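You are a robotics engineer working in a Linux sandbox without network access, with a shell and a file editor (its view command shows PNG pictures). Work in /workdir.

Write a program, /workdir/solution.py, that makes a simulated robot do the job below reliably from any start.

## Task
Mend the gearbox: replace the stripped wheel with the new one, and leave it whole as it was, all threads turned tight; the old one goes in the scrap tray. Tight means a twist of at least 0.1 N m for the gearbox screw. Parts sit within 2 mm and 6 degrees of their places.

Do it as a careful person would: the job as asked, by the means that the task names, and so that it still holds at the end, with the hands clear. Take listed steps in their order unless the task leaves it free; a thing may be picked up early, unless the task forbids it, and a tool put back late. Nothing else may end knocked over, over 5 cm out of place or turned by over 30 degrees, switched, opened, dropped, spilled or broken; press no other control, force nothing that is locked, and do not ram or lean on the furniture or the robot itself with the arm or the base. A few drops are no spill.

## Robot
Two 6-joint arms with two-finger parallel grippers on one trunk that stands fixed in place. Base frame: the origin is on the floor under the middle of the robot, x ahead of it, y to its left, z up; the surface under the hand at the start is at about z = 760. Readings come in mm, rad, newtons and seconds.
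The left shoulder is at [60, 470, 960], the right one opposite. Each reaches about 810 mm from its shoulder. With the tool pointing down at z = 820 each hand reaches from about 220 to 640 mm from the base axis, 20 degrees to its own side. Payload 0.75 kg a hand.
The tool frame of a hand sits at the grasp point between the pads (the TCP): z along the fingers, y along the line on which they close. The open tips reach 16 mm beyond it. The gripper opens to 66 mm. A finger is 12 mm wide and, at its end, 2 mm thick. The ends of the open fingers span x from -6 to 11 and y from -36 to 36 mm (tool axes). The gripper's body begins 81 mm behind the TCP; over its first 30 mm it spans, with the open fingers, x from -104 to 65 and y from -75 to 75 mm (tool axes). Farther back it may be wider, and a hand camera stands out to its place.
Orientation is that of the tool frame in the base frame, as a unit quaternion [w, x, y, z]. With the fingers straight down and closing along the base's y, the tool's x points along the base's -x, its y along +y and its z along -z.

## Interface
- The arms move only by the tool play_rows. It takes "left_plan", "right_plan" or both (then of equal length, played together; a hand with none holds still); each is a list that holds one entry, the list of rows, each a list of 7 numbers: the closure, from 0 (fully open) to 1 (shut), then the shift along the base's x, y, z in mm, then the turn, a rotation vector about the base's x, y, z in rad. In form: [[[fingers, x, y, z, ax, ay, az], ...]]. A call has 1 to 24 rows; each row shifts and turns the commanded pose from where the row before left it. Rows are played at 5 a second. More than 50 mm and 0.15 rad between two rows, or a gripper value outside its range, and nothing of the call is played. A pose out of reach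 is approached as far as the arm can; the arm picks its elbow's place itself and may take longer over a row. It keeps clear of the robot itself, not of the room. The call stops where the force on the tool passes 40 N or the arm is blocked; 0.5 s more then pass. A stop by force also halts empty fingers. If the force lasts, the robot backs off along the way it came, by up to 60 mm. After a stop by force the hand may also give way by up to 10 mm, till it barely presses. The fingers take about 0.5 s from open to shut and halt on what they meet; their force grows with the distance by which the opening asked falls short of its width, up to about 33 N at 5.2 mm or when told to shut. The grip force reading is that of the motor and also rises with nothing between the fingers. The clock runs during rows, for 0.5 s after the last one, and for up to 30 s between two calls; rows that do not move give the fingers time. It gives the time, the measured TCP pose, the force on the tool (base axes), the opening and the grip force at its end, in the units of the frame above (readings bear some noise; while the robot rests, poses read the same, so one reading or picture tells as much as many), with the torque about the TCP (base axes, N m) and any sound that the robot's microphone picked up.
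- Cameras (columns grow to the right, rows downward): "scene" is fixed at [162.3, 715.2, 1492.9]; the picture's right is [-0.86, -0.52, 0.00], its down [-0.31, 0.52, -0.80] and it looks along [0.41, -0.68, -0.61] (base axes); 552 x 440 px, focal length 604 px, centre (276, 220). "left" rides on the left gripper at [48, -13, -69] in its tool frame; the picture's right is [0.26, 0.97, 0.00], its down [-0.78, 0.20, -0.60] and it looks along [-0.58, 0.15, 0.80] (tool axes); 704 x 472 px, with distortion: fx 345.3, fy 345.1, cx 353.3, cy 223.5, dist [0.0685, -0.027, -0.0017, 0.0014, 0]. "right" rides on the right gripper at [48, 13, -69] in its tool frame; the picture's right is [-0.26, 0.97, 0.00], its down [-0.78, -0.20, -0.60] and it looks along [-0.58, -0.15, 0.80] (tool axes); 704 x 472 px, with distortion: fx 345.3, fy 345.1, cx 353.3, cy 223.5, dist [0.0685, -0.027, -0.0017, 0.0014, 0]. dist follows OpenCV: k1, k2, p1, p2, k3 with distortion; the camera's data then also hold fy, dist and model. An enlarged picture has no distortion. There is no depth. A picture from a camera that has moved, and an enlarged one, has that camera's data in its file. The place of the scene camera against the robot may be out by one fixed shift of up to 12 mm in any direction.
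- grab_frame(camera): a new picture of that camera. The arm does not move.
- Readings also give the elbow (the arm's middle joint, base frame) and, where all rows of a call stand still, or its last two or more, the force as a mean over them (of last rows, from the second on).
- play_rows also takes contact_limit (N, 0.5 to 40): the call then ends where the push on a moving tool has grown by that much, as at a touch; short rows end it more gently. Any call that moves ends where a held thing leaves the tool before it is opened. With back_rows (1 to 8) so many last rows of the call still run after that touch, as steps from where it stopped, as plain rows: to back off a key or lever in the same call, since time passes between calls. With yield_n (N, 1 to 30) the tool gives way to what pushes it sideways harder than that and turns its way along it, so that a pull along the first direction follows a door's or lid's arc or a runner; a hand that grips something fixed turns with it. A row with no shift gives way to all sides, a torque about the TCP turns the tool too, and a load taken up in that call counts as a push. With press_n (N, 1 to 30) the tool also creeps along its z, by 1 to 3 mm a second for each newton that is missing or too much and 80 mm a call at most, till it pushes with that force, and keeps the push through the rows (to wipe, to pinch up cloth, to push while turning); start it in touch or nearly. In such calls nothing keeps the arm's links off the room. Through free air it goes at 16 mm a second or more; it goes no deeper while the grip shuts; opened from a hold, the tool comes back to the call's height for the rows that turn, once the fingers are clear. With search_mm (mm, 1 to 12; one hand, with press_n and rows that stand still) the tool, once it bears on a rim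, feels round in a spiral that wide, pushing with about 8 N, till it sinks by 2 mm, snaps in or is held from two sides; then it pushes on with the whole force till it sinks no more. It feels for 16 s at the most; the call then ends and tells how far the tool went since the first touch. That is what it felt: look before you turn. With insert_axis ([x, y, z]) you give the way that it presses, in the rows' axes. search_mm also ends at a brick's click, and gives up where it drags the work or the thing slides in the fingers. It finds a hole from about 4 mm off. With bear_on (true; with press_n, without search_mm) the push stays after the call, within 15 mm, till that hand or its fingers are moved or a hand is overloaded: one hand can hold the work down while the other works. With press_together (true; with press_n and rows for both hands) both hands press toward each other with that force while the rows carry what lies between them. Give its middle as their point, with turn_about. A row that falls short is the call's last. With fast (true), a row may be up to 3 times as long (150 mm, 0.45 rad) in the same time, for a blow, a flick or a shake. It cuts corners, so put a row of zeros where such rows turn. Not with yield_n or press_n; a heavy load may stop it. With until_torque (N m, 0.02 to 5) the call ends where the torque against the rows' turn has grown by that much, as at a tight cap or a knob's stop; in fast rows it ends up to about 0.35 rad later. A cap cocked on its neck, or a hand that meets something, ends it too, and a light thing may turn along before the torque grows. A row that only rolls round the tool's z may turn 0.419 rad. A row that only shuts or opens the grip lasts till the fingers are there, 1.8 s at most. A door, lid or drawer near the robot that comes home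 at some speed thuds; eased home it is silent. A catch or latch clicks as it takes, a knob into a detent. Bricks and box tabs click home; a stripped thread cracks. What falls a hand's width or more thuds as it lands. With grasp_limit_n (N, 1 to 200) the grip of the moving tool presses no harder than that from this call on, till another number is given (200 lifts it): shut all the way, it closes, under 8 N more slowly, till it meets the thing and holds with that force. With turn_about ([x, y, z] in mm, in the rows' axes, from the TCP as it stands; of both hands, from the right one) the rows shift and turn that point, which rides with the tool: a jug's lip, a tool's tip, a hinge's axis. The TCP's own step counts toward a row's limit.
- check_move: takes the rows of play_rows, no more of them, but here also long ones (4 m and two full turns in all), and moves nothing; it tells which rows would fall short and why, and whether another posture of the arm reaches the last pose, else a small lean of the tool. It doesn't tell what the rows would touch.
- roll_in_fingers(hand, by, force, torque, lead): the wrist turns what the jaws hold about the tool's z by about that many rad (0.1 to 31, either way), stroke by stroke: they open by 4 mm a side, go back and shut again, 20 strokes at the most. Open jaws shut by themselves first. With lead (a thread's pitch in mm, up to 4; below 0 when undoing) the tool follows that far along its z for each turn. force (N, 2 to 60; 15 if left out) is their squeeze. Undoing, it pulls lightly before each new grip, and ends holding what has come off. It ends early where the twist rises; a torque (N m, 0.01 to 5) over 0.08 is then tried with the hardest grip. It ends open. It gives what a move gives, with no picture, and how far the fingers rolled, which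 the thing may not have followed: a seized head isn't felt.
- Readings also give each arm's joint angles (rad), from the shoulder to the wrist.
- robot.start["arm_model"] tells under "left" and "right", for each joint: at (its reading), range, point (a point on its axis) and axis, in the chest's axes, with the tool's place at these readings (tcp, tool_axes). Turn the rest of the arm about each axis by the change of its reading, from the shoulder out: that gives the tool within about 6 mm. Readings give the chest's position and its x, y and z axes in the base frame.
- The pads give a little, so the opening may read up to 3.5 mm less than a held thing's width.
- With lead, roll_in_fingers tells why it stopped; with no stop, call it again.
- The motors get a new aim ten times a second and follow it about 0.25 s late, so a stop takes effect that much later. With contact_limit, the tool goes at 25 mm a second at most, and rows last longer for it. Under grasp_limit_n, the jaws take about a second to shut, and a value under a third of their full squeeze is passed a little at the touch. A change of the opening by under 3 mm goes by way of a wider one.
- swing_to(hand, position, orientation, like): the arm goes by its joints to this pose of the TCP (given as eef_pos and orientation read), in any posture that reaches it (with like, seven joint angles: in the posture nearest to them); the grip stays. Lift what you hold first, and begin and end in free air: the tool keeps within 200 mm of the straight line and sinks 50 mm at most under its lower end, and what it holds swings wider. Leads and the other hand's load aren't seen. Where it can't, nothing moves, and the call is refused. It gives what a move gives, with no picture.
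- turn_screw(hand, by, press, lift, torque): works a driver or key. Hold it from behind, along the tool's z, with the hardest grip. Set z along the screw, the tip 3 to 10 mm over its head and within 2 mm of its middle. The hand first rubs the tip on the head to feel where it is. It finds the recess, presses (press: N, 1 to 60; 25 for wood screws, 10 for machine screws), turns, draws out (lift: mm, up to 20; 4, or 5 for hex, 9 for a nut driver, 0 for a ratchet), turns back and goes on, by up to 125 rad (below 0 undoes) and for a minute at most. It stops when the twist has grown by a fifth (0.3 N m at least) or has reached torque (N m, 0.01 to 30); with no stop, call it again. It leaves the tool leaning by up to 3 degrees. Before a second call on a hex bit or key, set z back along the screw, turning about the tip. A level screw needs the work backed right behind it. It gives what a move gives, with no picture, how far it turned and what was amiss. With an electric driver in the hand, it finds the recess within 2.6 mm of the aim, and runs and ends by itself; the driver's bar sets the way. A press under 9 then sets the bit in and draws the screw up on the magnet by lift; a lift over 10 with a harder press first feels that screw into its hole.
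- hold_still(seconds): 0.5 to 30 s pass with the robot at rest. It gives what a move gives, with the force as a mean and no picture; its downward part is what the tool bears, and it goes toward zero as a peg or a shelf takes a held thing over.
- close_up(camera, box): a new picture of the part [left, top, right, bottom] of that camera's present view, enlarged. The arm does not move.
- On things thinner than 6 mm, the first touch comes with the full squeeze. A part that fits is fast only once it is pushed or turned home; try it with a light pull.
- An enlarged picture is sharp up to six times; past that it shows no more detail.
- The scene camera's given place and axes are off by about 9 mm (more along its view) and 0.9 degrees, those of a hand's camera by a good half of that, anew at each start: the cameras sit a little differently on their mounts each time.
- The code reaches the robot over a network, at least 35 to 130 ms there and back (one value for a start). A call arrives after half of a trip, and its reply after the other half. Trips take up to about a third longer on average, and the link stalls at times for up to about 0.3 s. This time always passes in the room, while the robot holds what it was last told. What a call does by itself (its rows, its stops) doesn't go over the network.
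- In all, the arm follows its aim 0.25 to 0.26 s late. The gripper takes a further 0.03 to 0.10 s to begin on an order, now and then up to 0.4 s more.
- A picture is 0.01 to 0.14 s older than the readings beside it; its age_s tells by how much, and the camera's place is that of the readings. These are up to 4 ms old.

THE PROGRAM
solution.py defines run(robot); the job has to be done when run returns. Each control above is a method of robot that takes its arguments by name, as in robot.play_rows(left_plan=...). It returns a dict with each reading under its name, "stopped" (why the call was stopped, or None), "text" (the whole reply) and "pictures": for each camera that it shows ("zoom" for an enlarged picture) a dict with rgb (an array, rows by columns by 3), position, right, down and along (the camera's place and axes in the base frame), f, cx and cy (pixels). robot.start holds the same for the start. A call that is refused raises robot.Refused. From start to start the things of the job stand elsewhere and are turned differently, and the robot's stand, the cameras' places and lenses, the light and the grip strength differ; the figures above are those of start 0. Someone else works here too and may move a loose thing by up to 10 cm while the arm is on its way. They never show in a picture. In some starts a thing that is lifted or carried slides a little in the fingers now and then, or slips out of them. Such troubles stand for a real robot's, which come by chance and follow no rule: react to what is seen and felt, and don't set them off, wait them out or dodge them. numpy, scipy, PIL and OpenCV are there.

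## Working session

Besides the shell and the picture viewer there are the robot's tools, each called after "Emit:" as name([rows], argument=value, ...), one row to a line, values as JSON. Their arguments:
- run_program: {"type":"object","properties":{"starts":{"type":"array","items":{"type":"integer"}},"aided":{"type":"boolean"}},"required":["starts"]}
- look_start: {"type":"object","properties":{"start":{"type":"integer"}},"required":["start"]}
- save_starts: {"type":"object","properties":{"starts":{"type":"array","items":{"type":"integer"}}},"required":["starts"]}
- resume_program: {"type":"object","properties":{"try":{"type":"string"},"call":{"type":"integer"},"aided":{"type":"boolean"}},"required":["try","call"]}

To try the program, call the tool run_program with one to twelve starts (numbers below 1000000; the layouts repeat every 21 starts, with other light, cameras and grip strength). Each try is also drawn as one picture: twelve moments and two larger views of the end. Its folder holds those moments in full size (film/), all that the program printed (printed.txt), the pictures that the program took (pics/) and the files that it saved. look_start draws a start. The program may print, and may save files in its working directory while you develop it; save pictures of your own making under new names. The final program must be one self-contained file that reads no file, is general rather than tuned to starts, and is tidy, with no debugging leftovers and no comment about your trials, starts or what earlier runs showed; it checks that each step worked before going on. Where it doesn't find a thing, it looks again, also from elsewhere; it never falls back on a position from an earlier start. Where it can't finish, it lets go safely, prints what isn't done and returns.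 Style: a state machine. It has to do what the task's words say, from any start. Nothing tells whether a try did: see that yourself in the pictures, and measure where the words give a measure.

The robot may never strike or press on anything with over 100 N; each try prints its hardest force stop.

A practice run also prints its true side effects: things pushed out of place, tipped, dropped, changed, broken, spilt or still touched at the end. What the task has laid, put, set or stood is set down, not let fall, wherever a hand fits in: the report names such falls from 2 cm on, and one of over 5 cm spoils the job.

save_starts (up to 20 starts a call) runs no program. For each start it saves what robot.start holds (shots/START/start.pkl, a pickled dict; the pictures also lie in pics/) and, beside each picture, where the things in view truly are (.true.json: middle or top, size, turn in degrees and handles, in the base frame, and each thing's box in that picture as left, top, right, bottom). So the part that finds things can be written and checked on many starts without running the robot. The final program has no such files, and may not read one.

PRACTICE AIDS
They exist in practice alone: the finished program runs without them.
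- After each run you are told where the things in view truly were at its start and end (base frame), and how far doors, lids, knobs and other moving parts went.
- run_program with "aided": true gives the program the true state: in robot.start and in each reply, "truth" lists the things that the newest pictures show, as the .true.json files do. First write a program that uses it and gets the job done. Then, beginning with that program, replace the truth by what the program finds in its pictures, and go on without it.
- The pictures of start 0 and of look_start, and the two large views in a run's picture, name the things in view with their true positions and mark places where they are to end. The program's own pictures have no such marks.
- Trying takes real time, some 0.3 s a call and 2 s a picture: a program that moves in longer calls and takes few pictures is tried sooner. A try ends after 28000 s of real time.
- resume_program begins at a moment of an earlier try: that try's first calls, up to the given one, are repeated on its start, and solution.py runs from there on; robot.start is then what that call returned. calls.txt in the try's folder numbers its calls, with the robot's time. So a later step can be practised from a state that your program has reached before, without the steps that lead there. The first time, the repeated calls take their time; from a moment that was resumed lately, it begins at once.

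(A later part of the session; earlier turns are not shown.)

View /workdir/runs/003_start0/pics/001_zoom.png

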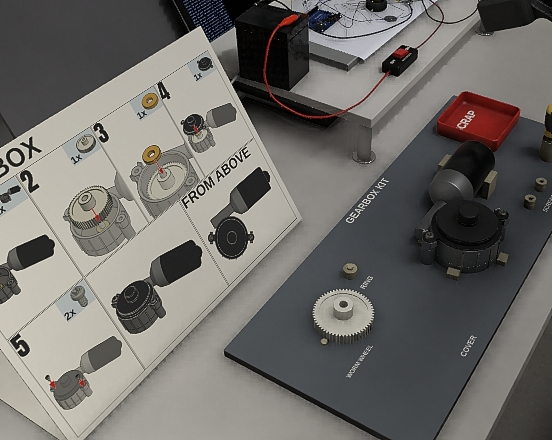

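View /workdir/runs/003_start0/pics/002_zoom.png

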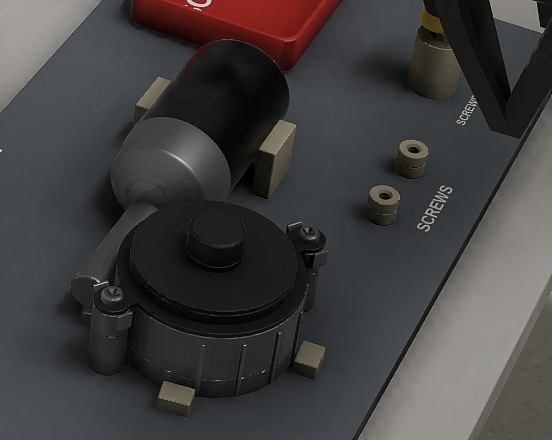

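View /workdir/runs/003_start0/pics/003_zoom.png

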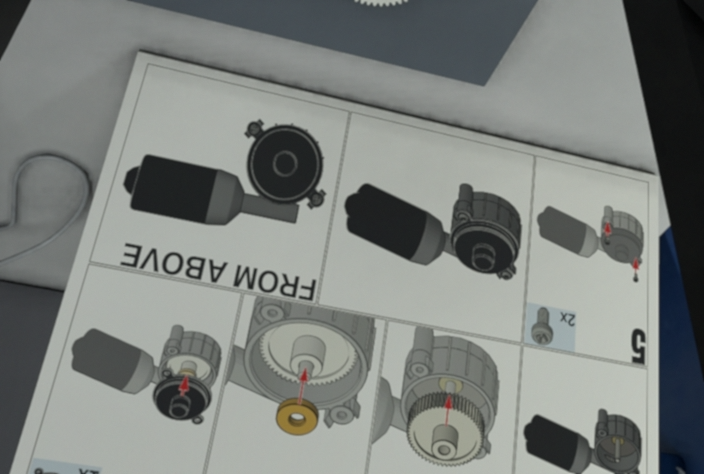

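View /workdir/runs/003_start0/film.png

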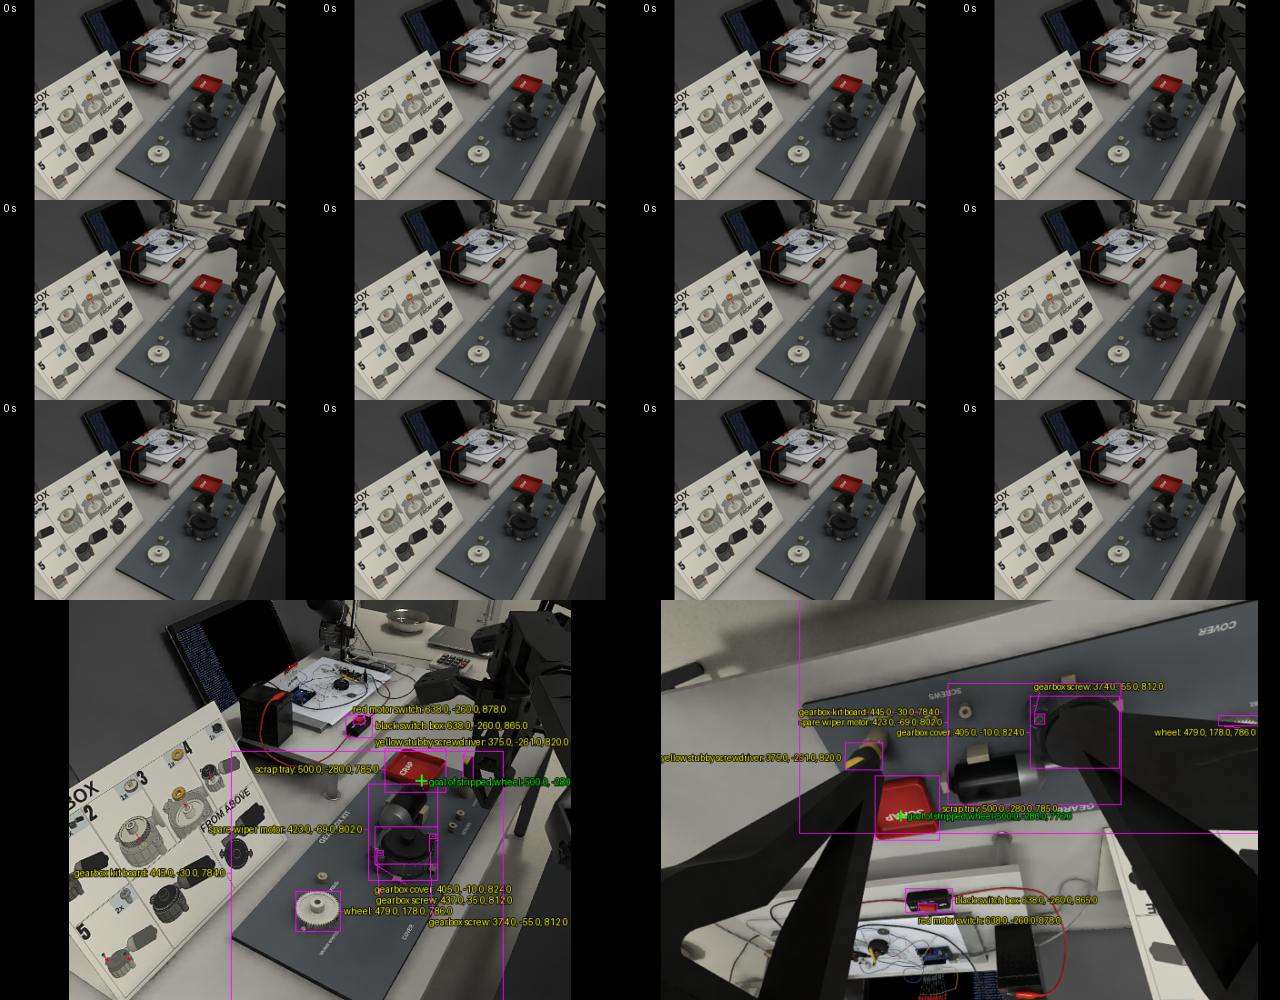

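```bash
cd /workdir; cat > solution.py <<'E'
import numpy as np, os, sys, time
from scipy.spatial.transform import Rotation as Rot
def pose(r,h):
    q=r[h+'_orientation']; return np.array(r[h+'_eef_pos']), Rot.from_quat([q[1],q[2],q[3],q[0]])
def run(robot):
    print(os.getcwd(), os.listdir('.'), os.path.exists('/workdir/shots'), sys.path)
    r=robot.start
    D=Rot.from_matrix([[-1,0,0],[0,1,0],[0,0,-1]])
    def go(h,p,R,g=0):
        nonlocal r
        p0,R0=pose(r,h); d=np.array(p)-p0; w=(R*R0.inv()).as_rotvec()
        n=int(max(np.linalg.norm(d)/25,np.linalg.norm(w)/0.1))+1
        t=time.time()
        r=robot.play_rows(**{h+'_plan':[[[g,*(d/n),*(w/n)]]*n+[[g,0,0,0,0,0,0]]*2]})
        p1,R1=pose(r,h)
        print('go',h,p,'err',(p1-p).round(1),np.degrees((R1*R.inv()).as_rotvec()).round(2),'real',round(time.time()-t,2),list(r['pictures']) if 'pictures' in r else None)
    go('left',[330,300,1000],D)
    print(r['text']); print({k:v for k,v in r.items() if k not in('text','pictures')})
    go('right',[380,-55,950],D)
    go('right',[380,-55,950],D)
    go('right',[380,-55,950],D)
    x=robot.grab_frame(camera='right'); print(x['text']); print(x.keys())
    go('right',[400,-10,880],D)
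    go('right',[400,-10,880],D)
    robot.grab_frame(camera='right')
    go('right',[374,-55,860],D)
    go('right',[374,-55,860],D)
    robot.grab_frame(camera='right')
    x=robot.close_up(camera='right',box=[250,90,450,224]);print(x['text']); print(x.keys())
    go('right',[374,-55,860],D,1)
    robot.grab_frame(camera='right')
    x=robot.close_up(camera='right',box=[250,160,450,294])
E
```

```text
(no output)
```

Emit:
run_program(starts=[0], aided=true)

```text
start 0: the program ran to its end; ended at 15 s after 15 calls; force stops 0; side effects: none; picture: runs/004_start0/film.png
truly, at the start (base frame, mm): wheel middle [479.0, 178.0, 786.0], turned 69.0 degrees; gearbox cover middle [405.0, -10.0, 824.0], turned -125.0 degrees; gearbox screw middle [437.0, 35.0, 812.0], turned -90.0 degrees; gearbox screw middle [374.0, -55.0, 812.0], turned -90.0 degrees; scrap top [500.0, -280.0, 776.0], turned -90.0 degrees; yellow stubby screwdriver middle [375.0, -261.0, 820.0], turned 96.0 degrees; spare wiper motor middle [423.0, -69.0, 802.0], turned -90.0 degrees; gearbox kit board middle [445.0, -30.0, 784.0], turned -90.0 degrees; scrap tray middle [500.0, -280.0, 785.0], turned -90.0 degrees; red motor switch middle [638.0, -260.0, 878.0], turned to 12.0 degrees (shut -12.0, open 12.0); black switch box middle [638.0, -260.0, 865.0], turned -90.0 degrees
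truly, at the end (base frame, mm): wheel middle [479.0, 178.0, 786.0], turned 69.0 degrees; gearbox cover middle [405.0, -10.0, 824.0], turned -125.0 degrees; gearbox screw middle [437.0, 35.0, 812.0], turned -90.0 degrees; gearbox screw middle [374.0, -55.0, 812.0], turned -90.0 degrees; spare wiper motor middle [423.0, -69.0, 802.0], turned -90.0 degrees; gearbox kit board middle [445.0, -30.0, 784.0], turned -90.0 degrees; scrap tray middle [500.0, -280.0, 785.0], turned -90.0 degrees; red battery lead middle [693.0, -100.0, 880.0]; black switch box middle [638.0, -260.0, 865.0], turned -90.0 degrees; red motor switch middle [638.0, -260.0, 878.0], turned to 12.0 degrees (shut -12.0, open 12.0); red crocodile clip middle [759.0, -128.0, 963.0], turned -85.0 degrees; gearbox leaflet middle [724.0, 256.0, 893.0], turned -91.0 degrees; lead battery middle [793.0, -131.0, 908.0], turned -85.0 degrees; black battery lead middle [751.0, -277.0, 895.0]; red supply lead middle [650.0, -400.0, 861.0]
truly, parts that move: red motor switch turns from -12 (shut) to 12 (open) degrees: 12 at the start, 12 to 12 on the way, 12 at the end
e': 'gearbox cover', 'centre': [405.0, -10.0, 824.0], 'size': [127.0, 90.0, 35.0], 'yaw': -125.0, 'tilt': 0, 'foot_top_z': [806.0, 841.0]}, {'name': 'gearbox screw', 'centre': [437.0, 35.0, 812.0], 'size': [11.0, 11.0, 15.0], 'yaw': -90.0, 'tilt': 0, 'foot_top_z': [804.0, 819.0]}, {'name': 'gearbox screw', 'centre': [374.0, -55.0, 812.0], 'size': [11.0, 11.0, 15.0], 'yaw': -90.0, 'tilt': 0, 'foot_top_z': [804.0, 819.0]}, {'name': 'scrap', 'top': [500.0, -280.0, 776.0], 'size': [104.0, 99.0], 'yaw': -90.0}, {'name': 'yellow stubby screwdriver', 'centre': [375.0, -261.0, 820.0], 'size': [95.0, 36.0, 33.0], 'yaw': 96.0, 'tilt': 83, 'foot_top_z': [771.0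, 869.0], 'handles': [[375.0, -265.0, 846.0]]}, {'name': 'spare wiper motor', 'centre': [423.0, -69.0, 802.0], 'size': [229.0, 128.0, 61.0], 'yaw': -90.0, 'tilt': 0, 'foot_top_z': [771.0, 833.0]}, {'name': 'gearbox kit board', 'centre': [445.0, -30.0, 784.0], 'size': [640.0, 260.0, 48.0], 'yaw': -90.0, 'tilt': 0, 'foot_top_z': [760.0, 808.0]}, {'name': 'scrap tray', 'centre': [500.0, -280.0, 785.0], 'size': [110.0, 105.0, 26.0], 'yaw': -90.0, 'tilt': 0, 'foot_top_z': [772.0, 798.0]}, {'name': 'gearbox leaflet', 'centre': [724.0, 256.0, 893.0], 'size': [420.0, 193.0, 265.0], 'yaw': -91.0, 'tilt': 0, 'foot_top_z': [760.0, 1025.0]}, {'name': 'red motor switch', 'centre': [638.0, -260.0, 878.0], 'handles': [[638.0, -261.0, 881.0]], 'moves': 'turns', 'axis': [1.0, 0.0, 0.0], 'pivot': [638.0, -260.0, 876.0], 'now': 12.0, 'shut_open': [-12.0, 12.0]}, {'name': 'black switch box', 'centre': [638.0, -260.0, 865.0], 'size': [70.0, 32.0, 20.0], 'yaw': -90.0, 'tilt': 0, 'foot_top_z': [855.0, 875.0]}]}
go right [380, -55, 950] err [-3.  -2.3 -2.6] [-0.46  0.46 -0.34] real 2.6 []
go right [380, -55, 950] err [-0.6  0.9 -0.1] [0.34 0.   0.34] real 1.86 []
go right [380, -55, 950] err [-0.5  0.9  0.1] [ 0.34 -0.11  0.34] real 1.55 []
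taken
dict_keys(['stopped', 'text', 'taken', 'truth', 'pictures'])
go right [400, -10, 880] err [ 3.6 -3.1 -0.3] [-0.34  0.11 -0.11] real 1.72 []
go right [400, -10, 880] err [ 0.4  1.4 -2.7] [ 0.   -0.46  0.  ] real 1.41 []
go right [374, -55, 860] err [-3.2  0.6 -6.1] [-0.57  0.34 -0.34] real 1.78 []
go right [374, -55, 860] err [-0.5 -0.6 -0.5] [0.11 0.34 0.  ] real 1.49 []
3.54 times; it has an f, cx and cy of its own
dict_keys(['stopped', 'text', '3.54 times; it has an f, cx and cy of its own', 'truth', 'pictures'])
go right [374, -55, 860] err [ 0.2 -1.8 -0.4] [-0.23  0.23  0.11] real 1.49 []
```

```bash
cd /workdir; cut -c1-1200 runs/004_start0/printed.txt | head -30; ls runs/004_start0/pics; cat runs/004_start0/calls.txt
```

```text
go left [330, 300, 1000] err [-0.7 -1.6  1.7] [-0.34  0.57 -0.23] real 2.94 []
time_s: 2.8
left_eef_pos: [329.3, 298.4, 1001.7]
left_orientation: [-0.005, 0.002, 1.0, -0.003]
left_wrist_force: [6.8, -5.2, 1.9]
left_mean force: [6.83, -4.83, 2.0]
left_torque: [0.15, 0.06, 0.07]
left_finger_gap: 66.0
left_gripper_force: 0.0
left_joint angles: [0.56, -0.106, 0.0, 1.89, 0.012, 1.365, 0.555]
left_elbow: [82.9, 453.2, 1265.6]
right_eef_pos: [266.1, -112.8, 1064.1]
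right_orientation: [-0.005, -0.003, 1.0, -0.01]
right_wrist_force: [0.0, -0.3, -0.3]
right_mean force: [-0.24, -0.91, -0.43]
right_torque: [0.11, -0.04, 0.01]
right_finger_gap: 65.7
right_gripper_force: 0.1
right_joint angles: [1.047, 0.199, 0.0, 1.3, 0.0, 1.665, 1.042]
right_elbow: [119.3, -367.8, 1241.3]
left joints allow a turn about the tool's z of: [3.491, -2.443]
chest position: [-0.0, 0.1, 960.1]
chest axes: [[1.0, 0.0, 0.0], [0.0, 1.0, 0.0], [0.0, 0.0, 1.0]]
{'stopped': None, 'time_s': 2.8, 'left_eef_pos': [329.3, 298.4, 1001.7], 'left_orientation': [-0.005, 0.002, 1.0, -0.003], 'left_wrist_force': [6.8, -5.2, 1.9], 'left_mean force': [6.83, -4.83, 2.0], 'left_torque': [0.15, 0.06, 0.07], 'left_finger_gap': 66.0, 'left_gripper_force': 0.0, 'left_joint angles': [0.56, -0.106, 0.0, 1.89, 0.012, 1.365, 0.555], 'left_elbow': [82.9, 453.2, 1265.6], 'right_eef_pos': [266.1, -112.8, 1064.1], 'right_orientation': [-0.005, -0.003, 1.0, -0.01], 'right_wrist_force': [0.0, -0.3, -0.3], 'right_mean force': [-0.24, -0.91, -0.43], 'right_torque': [0.11, -0.04, 0.01], 'right_finger_gap': 65.7, 'right_gripper_force': 0.1, 'right_joint angles': [1.047, 0.199, 0.0, 1.3, 0.0, 1.665, 1.042], 'right_elbow': [119.3, -367.8, 1241.3], "left joints allow a turn about the tool's z of": [3.491, -2.443], 'chest position': [-0.0, 0.1, 960.1], 'chest axes': [[1.0, 0.0, 0.0], [0.0, 1.0, 0.0], [0.0, 0.0, 1.0]], 'truth': [{'name': 'wheel', 'centre': [479.0, 178.0, 786.0], 'size': [73.0, 73.0, 28.0], 'yaw': 69.0, 'tilt': 0, 'foot_top_z': [772.0, 800.0]}, {'name': 'gearbox cover', 'centre': [405.0, -10.0, 824.0], 'size': [127.0, 90.0, 35.0], 'yaw': -125.0, 'tilt': 0, 'fo
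go right [380, -55, 950] err [-3.  -2.3 -2.6] [-0.46  0.46 -0.34] real 2.6 []
go right [380, -55, 950] err [-0.6  0.9 -0.1] [0.34 0.   0.34] real 1.86 []
go right [380, -55, 950] err [-0.5  0.9  0.1] [ 0.34 -0.11  0.34] real 1.55 []
taken
dict_keys(['stopped', 'text', 'taken', 'truth', 'pictures'])
000_left.json
000_left.png
000_right.json
000_right.png
000_scene.json
000_scene.png
006_right.json
006_right.png
010_right.json
010_right.png
013_right.json
013_right.png
014_zoom.json
014_zoom.png
016_right.json
016_right.png
017_zoom.json
017_zoom.png
1 2.8 s play_rows
2 5.2 s play_rows
3 6.3 s play_rows
4 7.5 s play_rows
5 7.5 s grab_frame
6 9.3 s play_rows
7 10.5 s play_rows
8 10.5 s grab_frame
9 12.1 s play_rows
10 13.3 s play_rows
11 13.3 s grab_frame
12 13.4 s close_up
13 14.6 s play_rows
14 14.6 s grab_frame
15 14.7 s close_up
```

View /workdir/runs/004_start0/pics/006_right.png

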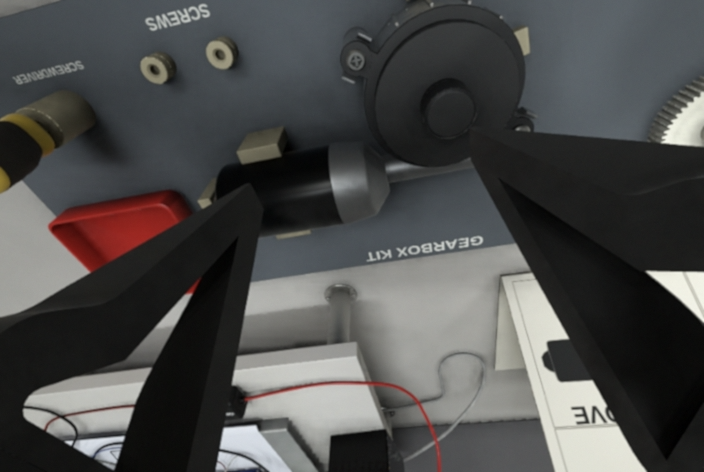

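View /workdir/runs/004_start0/pics/010_right.png

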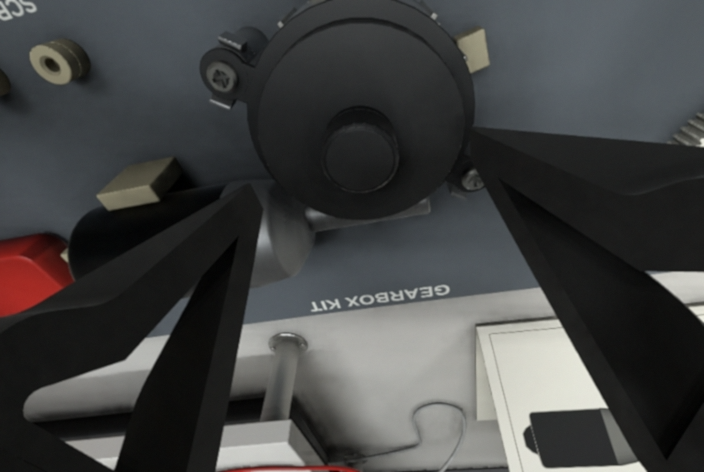

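View /workdir/runs/004_start0/pics/013_right.png

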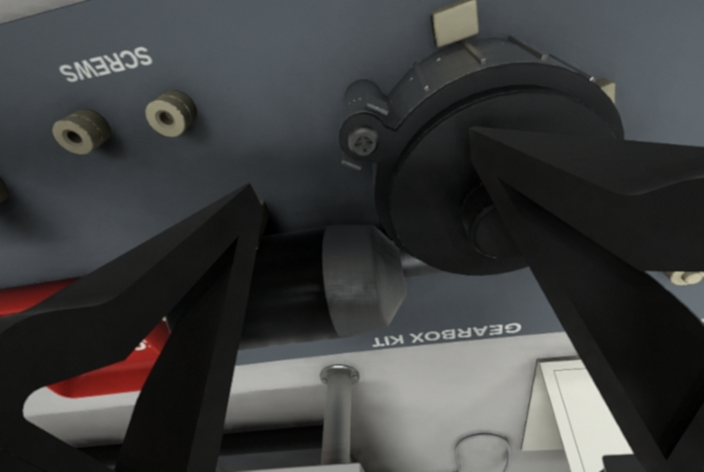

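View /workdir/runs/004_start0/pics/014_zoom.png

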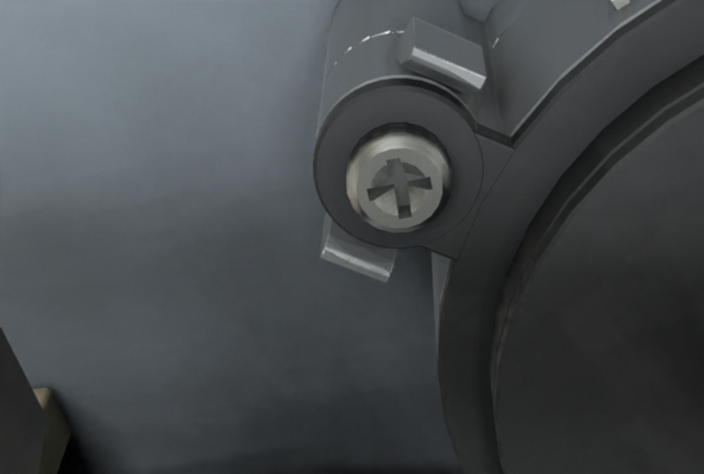

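View /workdir/runs/004_start0/pics/016_right.png

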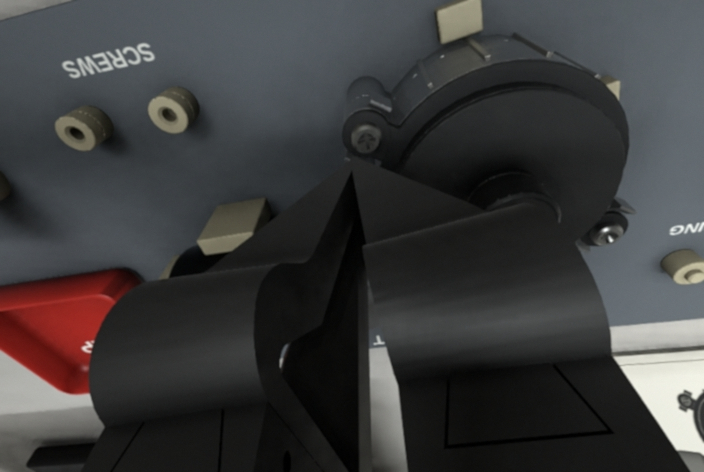

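View /workdir/runs/004_start0/pics/017_zoom.png

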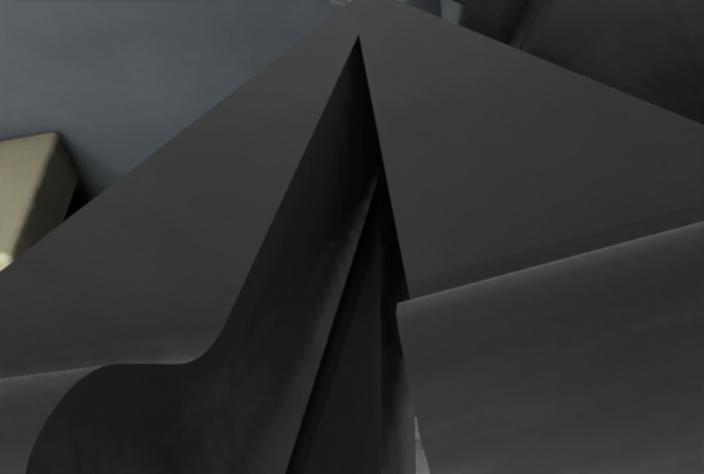

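```bash
cd /workdir; cat > dev.py <<'E'
import numpy as np, pickle, time
from scipy.spatial.transform import Rotation as Rot
D=Rot.from_matrix([[-1,0,0],[0,1,0],[0,0,-1]])
def rz(d): return Rot.from_euler('z',d,degrees=True)
def ry(d): return Rot.from_euler('y',d,degrees=True)
def rx(d): return Rot.from_euler('x',d,degrees=True)
def pose(r,h):
    q=r[h+'_orientation']; return np.array(r[h+'_eef_pos']), Rot.from_quat([q[1],q[2],q[3],q[0]])
class Dev:
    def __init__(s,robot):
        s.robot=robot; s.r=robot.start; s.g={'left':0,'right':0}; s.n=0
    def rows(s,h,rows,**k):
        s.r=s.robot.play_rows(**{h+'_plan':[[list(map(float,x)) for x in rows]]},**k)
        if s.r['stopped']: print('STOPPED',s.r['stopped'])
        return s.r
    def go(s,h,p,R,g=None,quiet=False,**k):
        if g is not None: s.g[h]=g
        g=s.g[h]
        p0,R0=pose(s.r,h); d=np.array(p)-p0; w=(R*R0.inv()).as_rotvec()
        n=int(max(np.linalg.norm(d)/35,np.linalg.norm(w)/0.12))+1
        s.rows(h,[[g,*(d/n),*(w/n)]]*n,**k)
        p1,R1=pose(s.r,h)
        if not quiet: print('go',h,np.round(p,1),'err',(p1-p).round(1),np.degrees((R1*R.inv()).as_rotvec()).round(2))
    def snap(s,h,box=None,tag=''):
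        x=s.robot.grab_frame(camera=h) if box is None else s.robot.close_up(camera=h,box=[int(b) for b in box])
        pic=x['pictures'][h if box is None else 'zoom']
        s.n+=1
        pickle.dump(dict(pic=pic,hand=h,box=box,r={k:v for k,v in s.r.items() if k!='pictures'},truth=x.get('truth'),tag=tag),open(f'snap{s.n:03d}.pkl','wb'))
        return pic
E
cat > solution.py <<'E'
import sys; sys.path.insert(0,'/workdir')
from dev import *
def run(robot):
    d=Dev(robot)
    K=np.array([405,-10,0.])
    d.go('left',[300,330,1050],D)
    h='right'
    def view(p,R,z=None):
        d.go(h,K+p,R); d.rows(h,[[0,0,0,0,0,0,0]]*2); d.snap(h)
    view([0,-60,1050],ry(25)*D)
    view([20,-200,950],ry(25)*D)
    view([20,-100,920],ry(25)*D)
    view([20,0,920],ry(25)*D)
    view([20,100,920],ry(25)*D)
    view([-20,0,900],D)
    view([-80,0,880],ry(-25)*D)
    view([0,-60,900],rz(60)*ry(-20)*D)
    view([-30,-120,920],rz(90)*D)
    view([-30,-120,900],rz(-40)*D)
    view([-40,-230,930],D)
    view([-90,-130,860],ry(-25)*D)
    view([-31,-45,870],rz(55)*D)
    view([31,45,870],rz(55)*D)
    view([-31,-45,870],D)
    print('small steps')
    def st(v):
        p0,_=pose(d.r,h); d.rows(h,[[0,*v,0,0,0]]); p1,_=pose(d.r,h); print(v,(p1-p0).round(1),p1,d.r[h+'_wrist_force'],d.r[h+'_joint angles'])
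    for i in range(3): st([0,0,0])
    for i in range(5): st([1,0,0])
    d.snap(h)
    for i in range(5): st([-1,0,0])
    d.snap(h)
    for i in range(5): st([0,1,0])
    d.snap(h)
    for i in range(5): st([0,-1,0])
    d.snap(h)
    for i in range(5): st([0,0,1])
    d.snap(h)
    for i in range(5): st([0,0,-1])
    d.snap(h)
    d.go(h,[300,-300,1050],D)
    h='left'
    view([0,100,1050],ry(25)*D)
    view([20,200,920],ry(25)*D)
    view([20,100,920],ry(25)*D)
    view([0,0,900],D)
    view([0,0,900],rz(-60)*D)
    view([31,45,870],rz(-35)*D)
    view([0,120,860],rz(-90)*ry(-25)*D)
E
```

```text
(no output)
```

Emit:
run_program(starts=[0], aided=true)

```text
start 0: the program ran to its end; ended at 91 s after 107 calls; force stops 0; side effects: none; picture: runs/005_start0/film.png
truly, at the start (base frame, mm): wheel middle [479.0, 178.0, 786.0], turned 69.0 degrees; gearbox cover middle [405.0, -10.0, 824.0], turned -125.0 degrees; gearbox screw middle [437.0, 35.0, 812.0], turned -90.0 degrees; gearbox screw middle [374.0, -55.0, 812.0], turned -90.0 degrees; scrap top [500.0, -280.0, 776.0], turned -90.0 degrees; yellow stubby screwdriver middle [375.0, -261.0, 820.0], turned 96.0 degrees; spare wiper motor middle [423.0, -69.0, 802.0], turned -90.0 degrees; gearbox kit board middle [445.0, -30.0, 784.0], turned -90.0 degrees; scrap tray middle [500.0, -280.0, 785.0], turned -90.0 degrees; red motor switch middle [638.0, -260.0, 878.0], turned to 12.0 degrees (shut -12.0, open 12.0); black switch box middle [638.0, -260.0, 865.0], turned -90.0 degrees
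truly, at the end (base frame, mm): wheel middle [479.0, 178.0, 786.0], turned 69.0 degrees; gearbox cover middle [405.0, -10.0, 824.0], turned -125.0 degrees; gearbox screw middle [437.0, 35.0, 812.0], turned -90.0 degrees; gearbox screw middle [374.0, -55.0, 812.0], turned -90.0 degrees; scrap top [500.0, -280.0, 776.0], turned -90.0 degrees; gearbox kit board middle [445.0, -30.0, 784.0], turned -90.0 degrees; spare wiper motor middle [423.0, -69.0, 802.0], turned -90.0 degrees; yellow stubby screwdriver middle [375.0, -261.0, 820.0], turned 96.0 degrees; scrap tray middle [500.0, -280.0, 785.0], turned -90.0 degrees; gearbox leaflet middle [724.0, 256.0, 893.0], turned -91.0 degrees; red battery lead middle [693.0, -100.0, 880.0]; red motor switch middle [638.0, -260.0, 878.0], turned to 12.0 degrees (shut -12.0, open 12.0); black switch box middle [638.0, -260.0, 865.0], turned -90.0 degrees; red supply lead middle [650.0, -400.0, 861.0]; red crocodile clip middle [759.0, -128.0, 963.0], turned -85.0 degrees
truly, parts that move: red motor switch turns from -12 (shut) to 12 (open) degrees: 12 at the start, 12 to 12 on the way, 12 at the end
, -3.0] [0.93, 0.698, 0.0, 1.169, -0.021, 1.304, 0.93]
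[0, 1, 0] [-0.8  1.3  0.7] [373.1 -54.5 865.2] [-3.9, -6.1, -2.1] [0.934, 0.698, 0.0, 1.166, -0.023, 1.304, 0.932]
[0, 1, 0] [0.9 1.2 2.3] [374.  -53.3 867.5] [-5.1, -9.0, -2.4] [0.934, 0.698, 0.0, 1.159, -0.023, 1.307, 0.934]
[0, -1, 0] [0.  0.2 0.2] [374.  -53.1 867.7] [-1.4, -2.3, -1.0] [0.934, 0.698, 0.0, 1.159, -0.023, 1.307, 0.934]
[0, -1, 0] [ 0.4  0.4 -0.3] [374.4 -52.7 867.4] [4.6, 6.2, 0.5] [0.934, 0.698, 0.0, 1.157, -0.023, 1.306, 0.934]
[0, -1, 0] [0. 0. 0.] [374.4 -52.7 867.4] [4.6, 6.5, 0.4] [0.934, 0.698, 0.0, 1.159, -0.023, 1.306, 0.934]
[0, -1, 0] [-0.2 -0.4 -0.5] [374.2 -53.1 866.9] [7.4, 9.7, 0.7] [0.934, 0.698, 0.0, 1.161, -0.023, 1.302, 0.934]
[0, -1, 0] [-0.9 -0.8 -1.9] [373.3 -53.9 865. ] [7.3, 10.4, -0.8] [0.934, 0.698, 0.0, 1.168, -0.023, 1.3, 0.934]
[0, 0, 1] [ 0.  -0.1  0. ] [373.3 -54.  865. ] [7.3, 9.9, -1.7] [0.934, 0.696, 0.0, 1.168, -0.023, 1.3, 0.934]
[0, 0, 1] [ 0.  -0.5  0.2] [373.3 -54.5 865.2] [6.7, 9.2, -2.2] [0.934, 0.696, 0.0, 1.168, -0.023, 1.302, 0.934]
[0, 0, 1] [0.  0.  0.1] [373.3 -54.5 865.3] [6.5, 10.2, -2.4] [0.934, 0.696, 0.0, 1.168, -0.023, 1.302, 0.934]
[0, 0, 1] [-0.3 -0.5  0.1] [373.  -55.  865.4] [6.7, 8.8, -3.0] [0.934, 0.696, 0.0, 1.169, -0.023, 1.304, 0.934]
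[0, 0, 1] [-0.6 -0.7  0.2] [372.4 -55.7 865.6] [3.8, 5.8, -4.1] [0.934, 0.696, 0.0, 1.169, -0.023, 1.309, 0.934]
[0, 0, -1] [0.  0.  0.2] [372.4 -55.7 865.8] [4.6, 6.0, -2.9] [0.934, 0.695, 0.0, 1.169, -0.023, 1.309, 0.934]
[0, 0, -1] [ 0.4  0.9 -0.2] [372.8 -54.8 865.6] [9.0, 11.4, -2.0] [0.934, 0.695, 0.0, 1.169, -0.023, 1.306, 0.934]
[0, 0, -1] [0.  0.  0.1] [372.8 -54.8 865.7] [6.5, 7.7, -2.0] [0.934, 0.695, 0.0, 1.169, -0.023, 1.306, 0.934]
[0, 0, -1] [0.3 0.4 0.1] [373.1 -54.4 865.8] [6.3, 7.4, -0.8] [0.934, 0.695, 0.0, 1.169, -0.023, 1.302, 0.934]
[0, 0, -1] [ 0.2 -0.3 -0.4] [373.3 -54.7 865.4] [7.7, 10.9, -0.6] [0.934, 0.695, 0.0, 1.171, -0.023, 1.299, 0.934]
go right [ 300 -300 1050] err [ 5.3  4.9 10. ] [ 1.26 -0.69 -0.11]
go left [ 405.   90. 1050.] err [-11.8  31.7  -2.8] [ 0.41 -3.44  0.26]
go left [425. 190. 920.] err [-3.2 -0.3 -1.3] [-0.22  0.18  0.05]
go left [425.  90. 920.] err [ 1.2  3.6 -1.6] [0.25 0.29 0.06]
go left [405. -10. 900.] err [-3.5 10.2 -2.1] [ 1.03  3.09 -0.69]
go left [405. -10. 900.] err [ 0.6  7.8 -4.1] [ 0.78  1.81 17.18]
go left [436.  35. 870.] err [ -2.7  -0.8 -11.7] [ 0.79  0.59 -0.75]
go left [405. 110. 860.] err [-0.5 -2.5  7.2] [-0.99  2.36  0.14]
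```

```bash
cd /workdir; cat runs/005_start0/printed.txt | head -45; cat > mont.py <<'E'
import sys,pickle,cv2,numpy as np,glob
def load(f):
    if f.endswith('.pkl'): return pickle.load(open(f,'rb'))['pic']['rgb'][:,:,::-1].copy()
    return cv2.imread(f)
def montage(files,out,cols=3,scale=1,gamma=1):
    ims=[]
    for f in files:
        im=load(f) if isinstance(f,str) else f
        if gamma!=1: im=(255*(im/255.)**gamma).astype(np.uint8)
        im=cv2.resize(im,(int(704*scale),int(472*scale)),interpolation=cv2.INTER_AREA)
        if isinstance(f,str): cv2.putText(im,f.split('/')[-1],(5,16),0,0.5,(0,255,255),1)
        ims.append(im)
    while len(ims)%cols: ims.append(ims[0]*0)
    cv2.imwrite(out,np.vstack([np.hstack(ims[i:i+cols]) for i in range(0,len(ims),cols)]))
if __name__=='__main__':
    montage(sys.argv[5:],sys.argv[1],int(sys.argv[2]),float(sys.argv[3]),float(sys.argv[4]))
E
python3 mont.py v/a.png 3 0.9 0.8 runs/005_start0/snap00[1-9].pkl; python3 mont.py v/b.png 3 0.9 0.8 runs/005_start0/snap01[0-4].pkl runs/005_start0/snap02[2-8].pkl
```

```text
go left [ 300  330 1050] err [ 0.7 -1.8  3.7] [-0.46  0.34  0.11]
go right [ 405.  -70. 1050.] err [-40.6 -11.1   2.5] [-0.14 -7.05 -0.09]
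go right [ 425. -210.  950.] err [-1.2 -2.3 -2.7] [-0.01  0.65 -0.58]
go right [ 425. -110.  920.] err [-1.7 -2.7  2.6] [-0.15 -0.04  0.39]
go right [425. -10. 920.] err [ -0.6 -78.2   1.6] [-0.04 -0.4   0.36]
go right [425.  90. 920.] err [  -0.8 -178.3    1.3] [-0.04 -0.4   0.36]
go right [385. -10. 900.] err [ -4.4   0.6 -11.9] [-0.92  1.15  0.69]
go right [325. -10. 880.] err [-0.4 -0.2  2.5] [-0.37 -0.29  0.62]
go right [405. -70. 900.] err [-2.  -2.4  6. ] [ 0.67  2.41 -0.88]
go right [ 375. -130.  920.] err [ 1.7 -0.7 -6.9] [ 0.32  1.78 -0.16]
go right [ 375. -130.  900.] err [ 0.4  2.  12.5] [-3.57  0.57  1.1 ]
go right [ 365. -240.  930.] err [ 0.2  3.8 -2.6] [-0.11  1.15 -0.8 ]
go right [ 315. -140.  860.] err [ 0.8 -1.3  8.8] [ 0.53 -0.65  0.24]
go right [374. -55. 870.] err [-4.1 -1.9 -7.4] [-0.52  0.76 -0.38]
go right [436.  35. 870.] err [-19.5 -30.3  -6.7] [-0.47  0.66 -0.23]
go right [374. -55. 870.] err [ 1.2 -1.  -8. ] [-2.06  0.    0.34]
small steps
[0, 0, 0] [-0.1  0.   0.1] [374.8 -56.4 862. ] [8.5, 11.2, -0.5] [0.929, 0.702, 0.0, 1.171, -0.021, 1.299, 0.929]
[0, 0, 0] [-0.1  0.   0.1] [374.7 -56.4 862.1] [8.7, 10.0, -1.7] [0.929, 0.702, 0.0, 1.171, -0.021, 1.299, 0.929]
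[0, 0, 0] [ 0.  -0.1  0. ] [374.7 -56.5 862.1] [8.7, 9.7, -2.9] [0.929, 0.7, 0.0, 1.173, -0.021, 1.299, 0.929]
[1, 0, 0] [-0.2 -0.1  0.3] [374.5 -56.6 862.4] [3.1, 5.0, -2.3] [0.929, 0.7, 0.0, 1.173, -0.021, 1.299, 0.929]
[1, 0, 0] [-0.1 -0.1  0.2] [374.4 -56.7 862.6] [0.3, 0.2, -3.2] [0.929, 0.7, 0.0, 1.173, -0.021, 1.299, 0.929]
[1, 0, 0] [0.1 0.1 0.2] [374.5 -56.6 862.8] [1.2, -0.1, -2.4] [0.929, 0.7, 0.0, 1.173, -0.021, 1.299, 0.929]
[1, 0, 0] [ 0.  -0.2  0. ] [374.5 -56.8 862.8] [-2.4, -1.8, -3.4] [0.929, 0.7, 0.0, 1.171, -0.021, 1.3, 0.929]
[1, 0, 0] [0.2 0.2 0.9] [374.7 -56.6 863.7] [-3.5, -4.3, -3.0] [0.929, 0.7, 0.0, 1.169, -0.021, 1.304, 0.929]
[-1, 0, 0] [0.3 0.5 0.6] [375.  -56.1 864.3] [-1.6, -2.9, -3.3] [0.929, 0.7, 0.0, 1.168, -0.021, 1.304, 0.929]
[-1, 0, 0] [0.1 0.2 0.2] [375.1 -55.9 864.5] [2.1, 2.2, -1.6] [0.929, 0.7, 0.0, 1.168, -0.021, 1.304, 0.929]
[-1, 0, 0] [0.2 0.2 0.1] [375.3 -55.7 864.6] [5.7, 6.0, -0.5] [0.929, 0.7, 0.0, 1.168, -0.021, 1.302, 0.929]
[-1, 0, 0] [ 0.3  0.2 -0.2] [375.6 -55.5 864.4] [7.2, 10.2, -0.4] [0.929, 0.698, 0.0, 1.168, -0.021, 1.3, 0.929]
[-1, 0, 0] [-0.3 -0.3 -0.4] [375.3 -55.8 864. ] [7.5, 8.6, -1.2] [0.929, 0.698, 0.0, 1.169, -0.021, 1.299, 0.929]
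[0, 1, 0] [0. 0. 0.] [375.3 -55.8 864. ] [8.1, 8.8, -0.7] [0.929, 0.698, 0.0, 1.169, -0.021, 1.299, 0.929]
[0, 1, 0] [-0.1  0.   0.1] [375.2 -55.8 864.1] [2.9, 3.2, -2.1] [0.929, 0.698, 0.0, 1.169, -0.021, 1.299, 0.929]
[0, 1, 0] [-1.3  0.   0.4] [373.9 -55.8 864.5] [-3.2, -4.9, -3.0] [0.93, 0.698, 0.0, 1.169, -0.021, 1.304, 0.93]
[0, 1, 0] [-0.8  1.3  0.7] [373.1 -54.5 865.2] [-3.9, -6.1, -2.1] [0.934, 0.698, 0.0, 1.166, -0.023, 1.304, 0.932]
[0, 1, 0] [0.9 1.2 2.3] [374.  -53.3 867.5] [-5.1, -9.0, -2.4] [0.934, 0.698, 0.0, 1.159, -0.023, 1.307, 0.934]
[0, -1, 0] [0.  0.2 0.2] [374.  -53.1 867.7] [-1.4, -2.3, -1.0] [0.934, 0.698, 0.0, 1.159, -0.023, 1.307, 0.934]
[0, -1, 0] [ 0.4  0.4 -0.3] [374.4 -52.7 867.4] [4.6, 6.2, 0.5] [0.934, 0.698, 0.0, 1.157, -0.023, 1.306, 0.934]
[0, -1, 0] [0. 0. 0.] [374.4 -52.7 867.4] [4.6, 6.5, 0.4] [0.934, 0.698, 0.0, 1.159, -0.023, 1.306, 0.934]
[0, -1, 0] [-0.2 -0.4 -0.5] [374.2 -53.1 866.9] [7.4, 9.7, 0.7] [0.934, 0.698, 0.0, 1.161, -0.023, 1.302, 0.934]
[0, -1, 0] [-0.9 -0.8 -1.9] [373.3 -53.9 865. ] [7.3, 10.4, -0.8] [0.934, 0.698, 0.0, 1.168, -0.023, 1.3, 0.934]
[0, 0, 1] [ 0.  -0.1  0. ] [373.3 -54.  865. ] [7.3, 9.9, -1.7] [0.934, 0.696, 0.0, 1.168, -0.023, 1.3, 0.934]
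[0, 0, 1] [ 0.  -0.5  0.2] [373.3 -54.5 865.2] [6.7, 9.2, -2.2] [0.934, 0.696, 0.0, 1.168, -0.023, 1.302, 0.934]
[0, 0, 1] [0.  0.  0.1] [373.3 -54.5 865.3] [6.5, 10.2, -2.4] [0.934, 0.696, 0.0, 1.168, -0.023, 1.302, 0.934]
[0, 0, 1] [-0.3 -0.5  0.1] [373.  -55.  865.4] [6.7, 8.8, -3.0] [0.934, 0.696, 0.0, 1.169, -0.023, 1.304, 0.934]
[0, 0, 1] [-0.6 -0.7  0.2] [372.4 -55.7 865.6] [3.8, 5.8, -4.1] [0.934, 0.696, 0.0, 1.169, -0.023, 1.309, 0.934]
```

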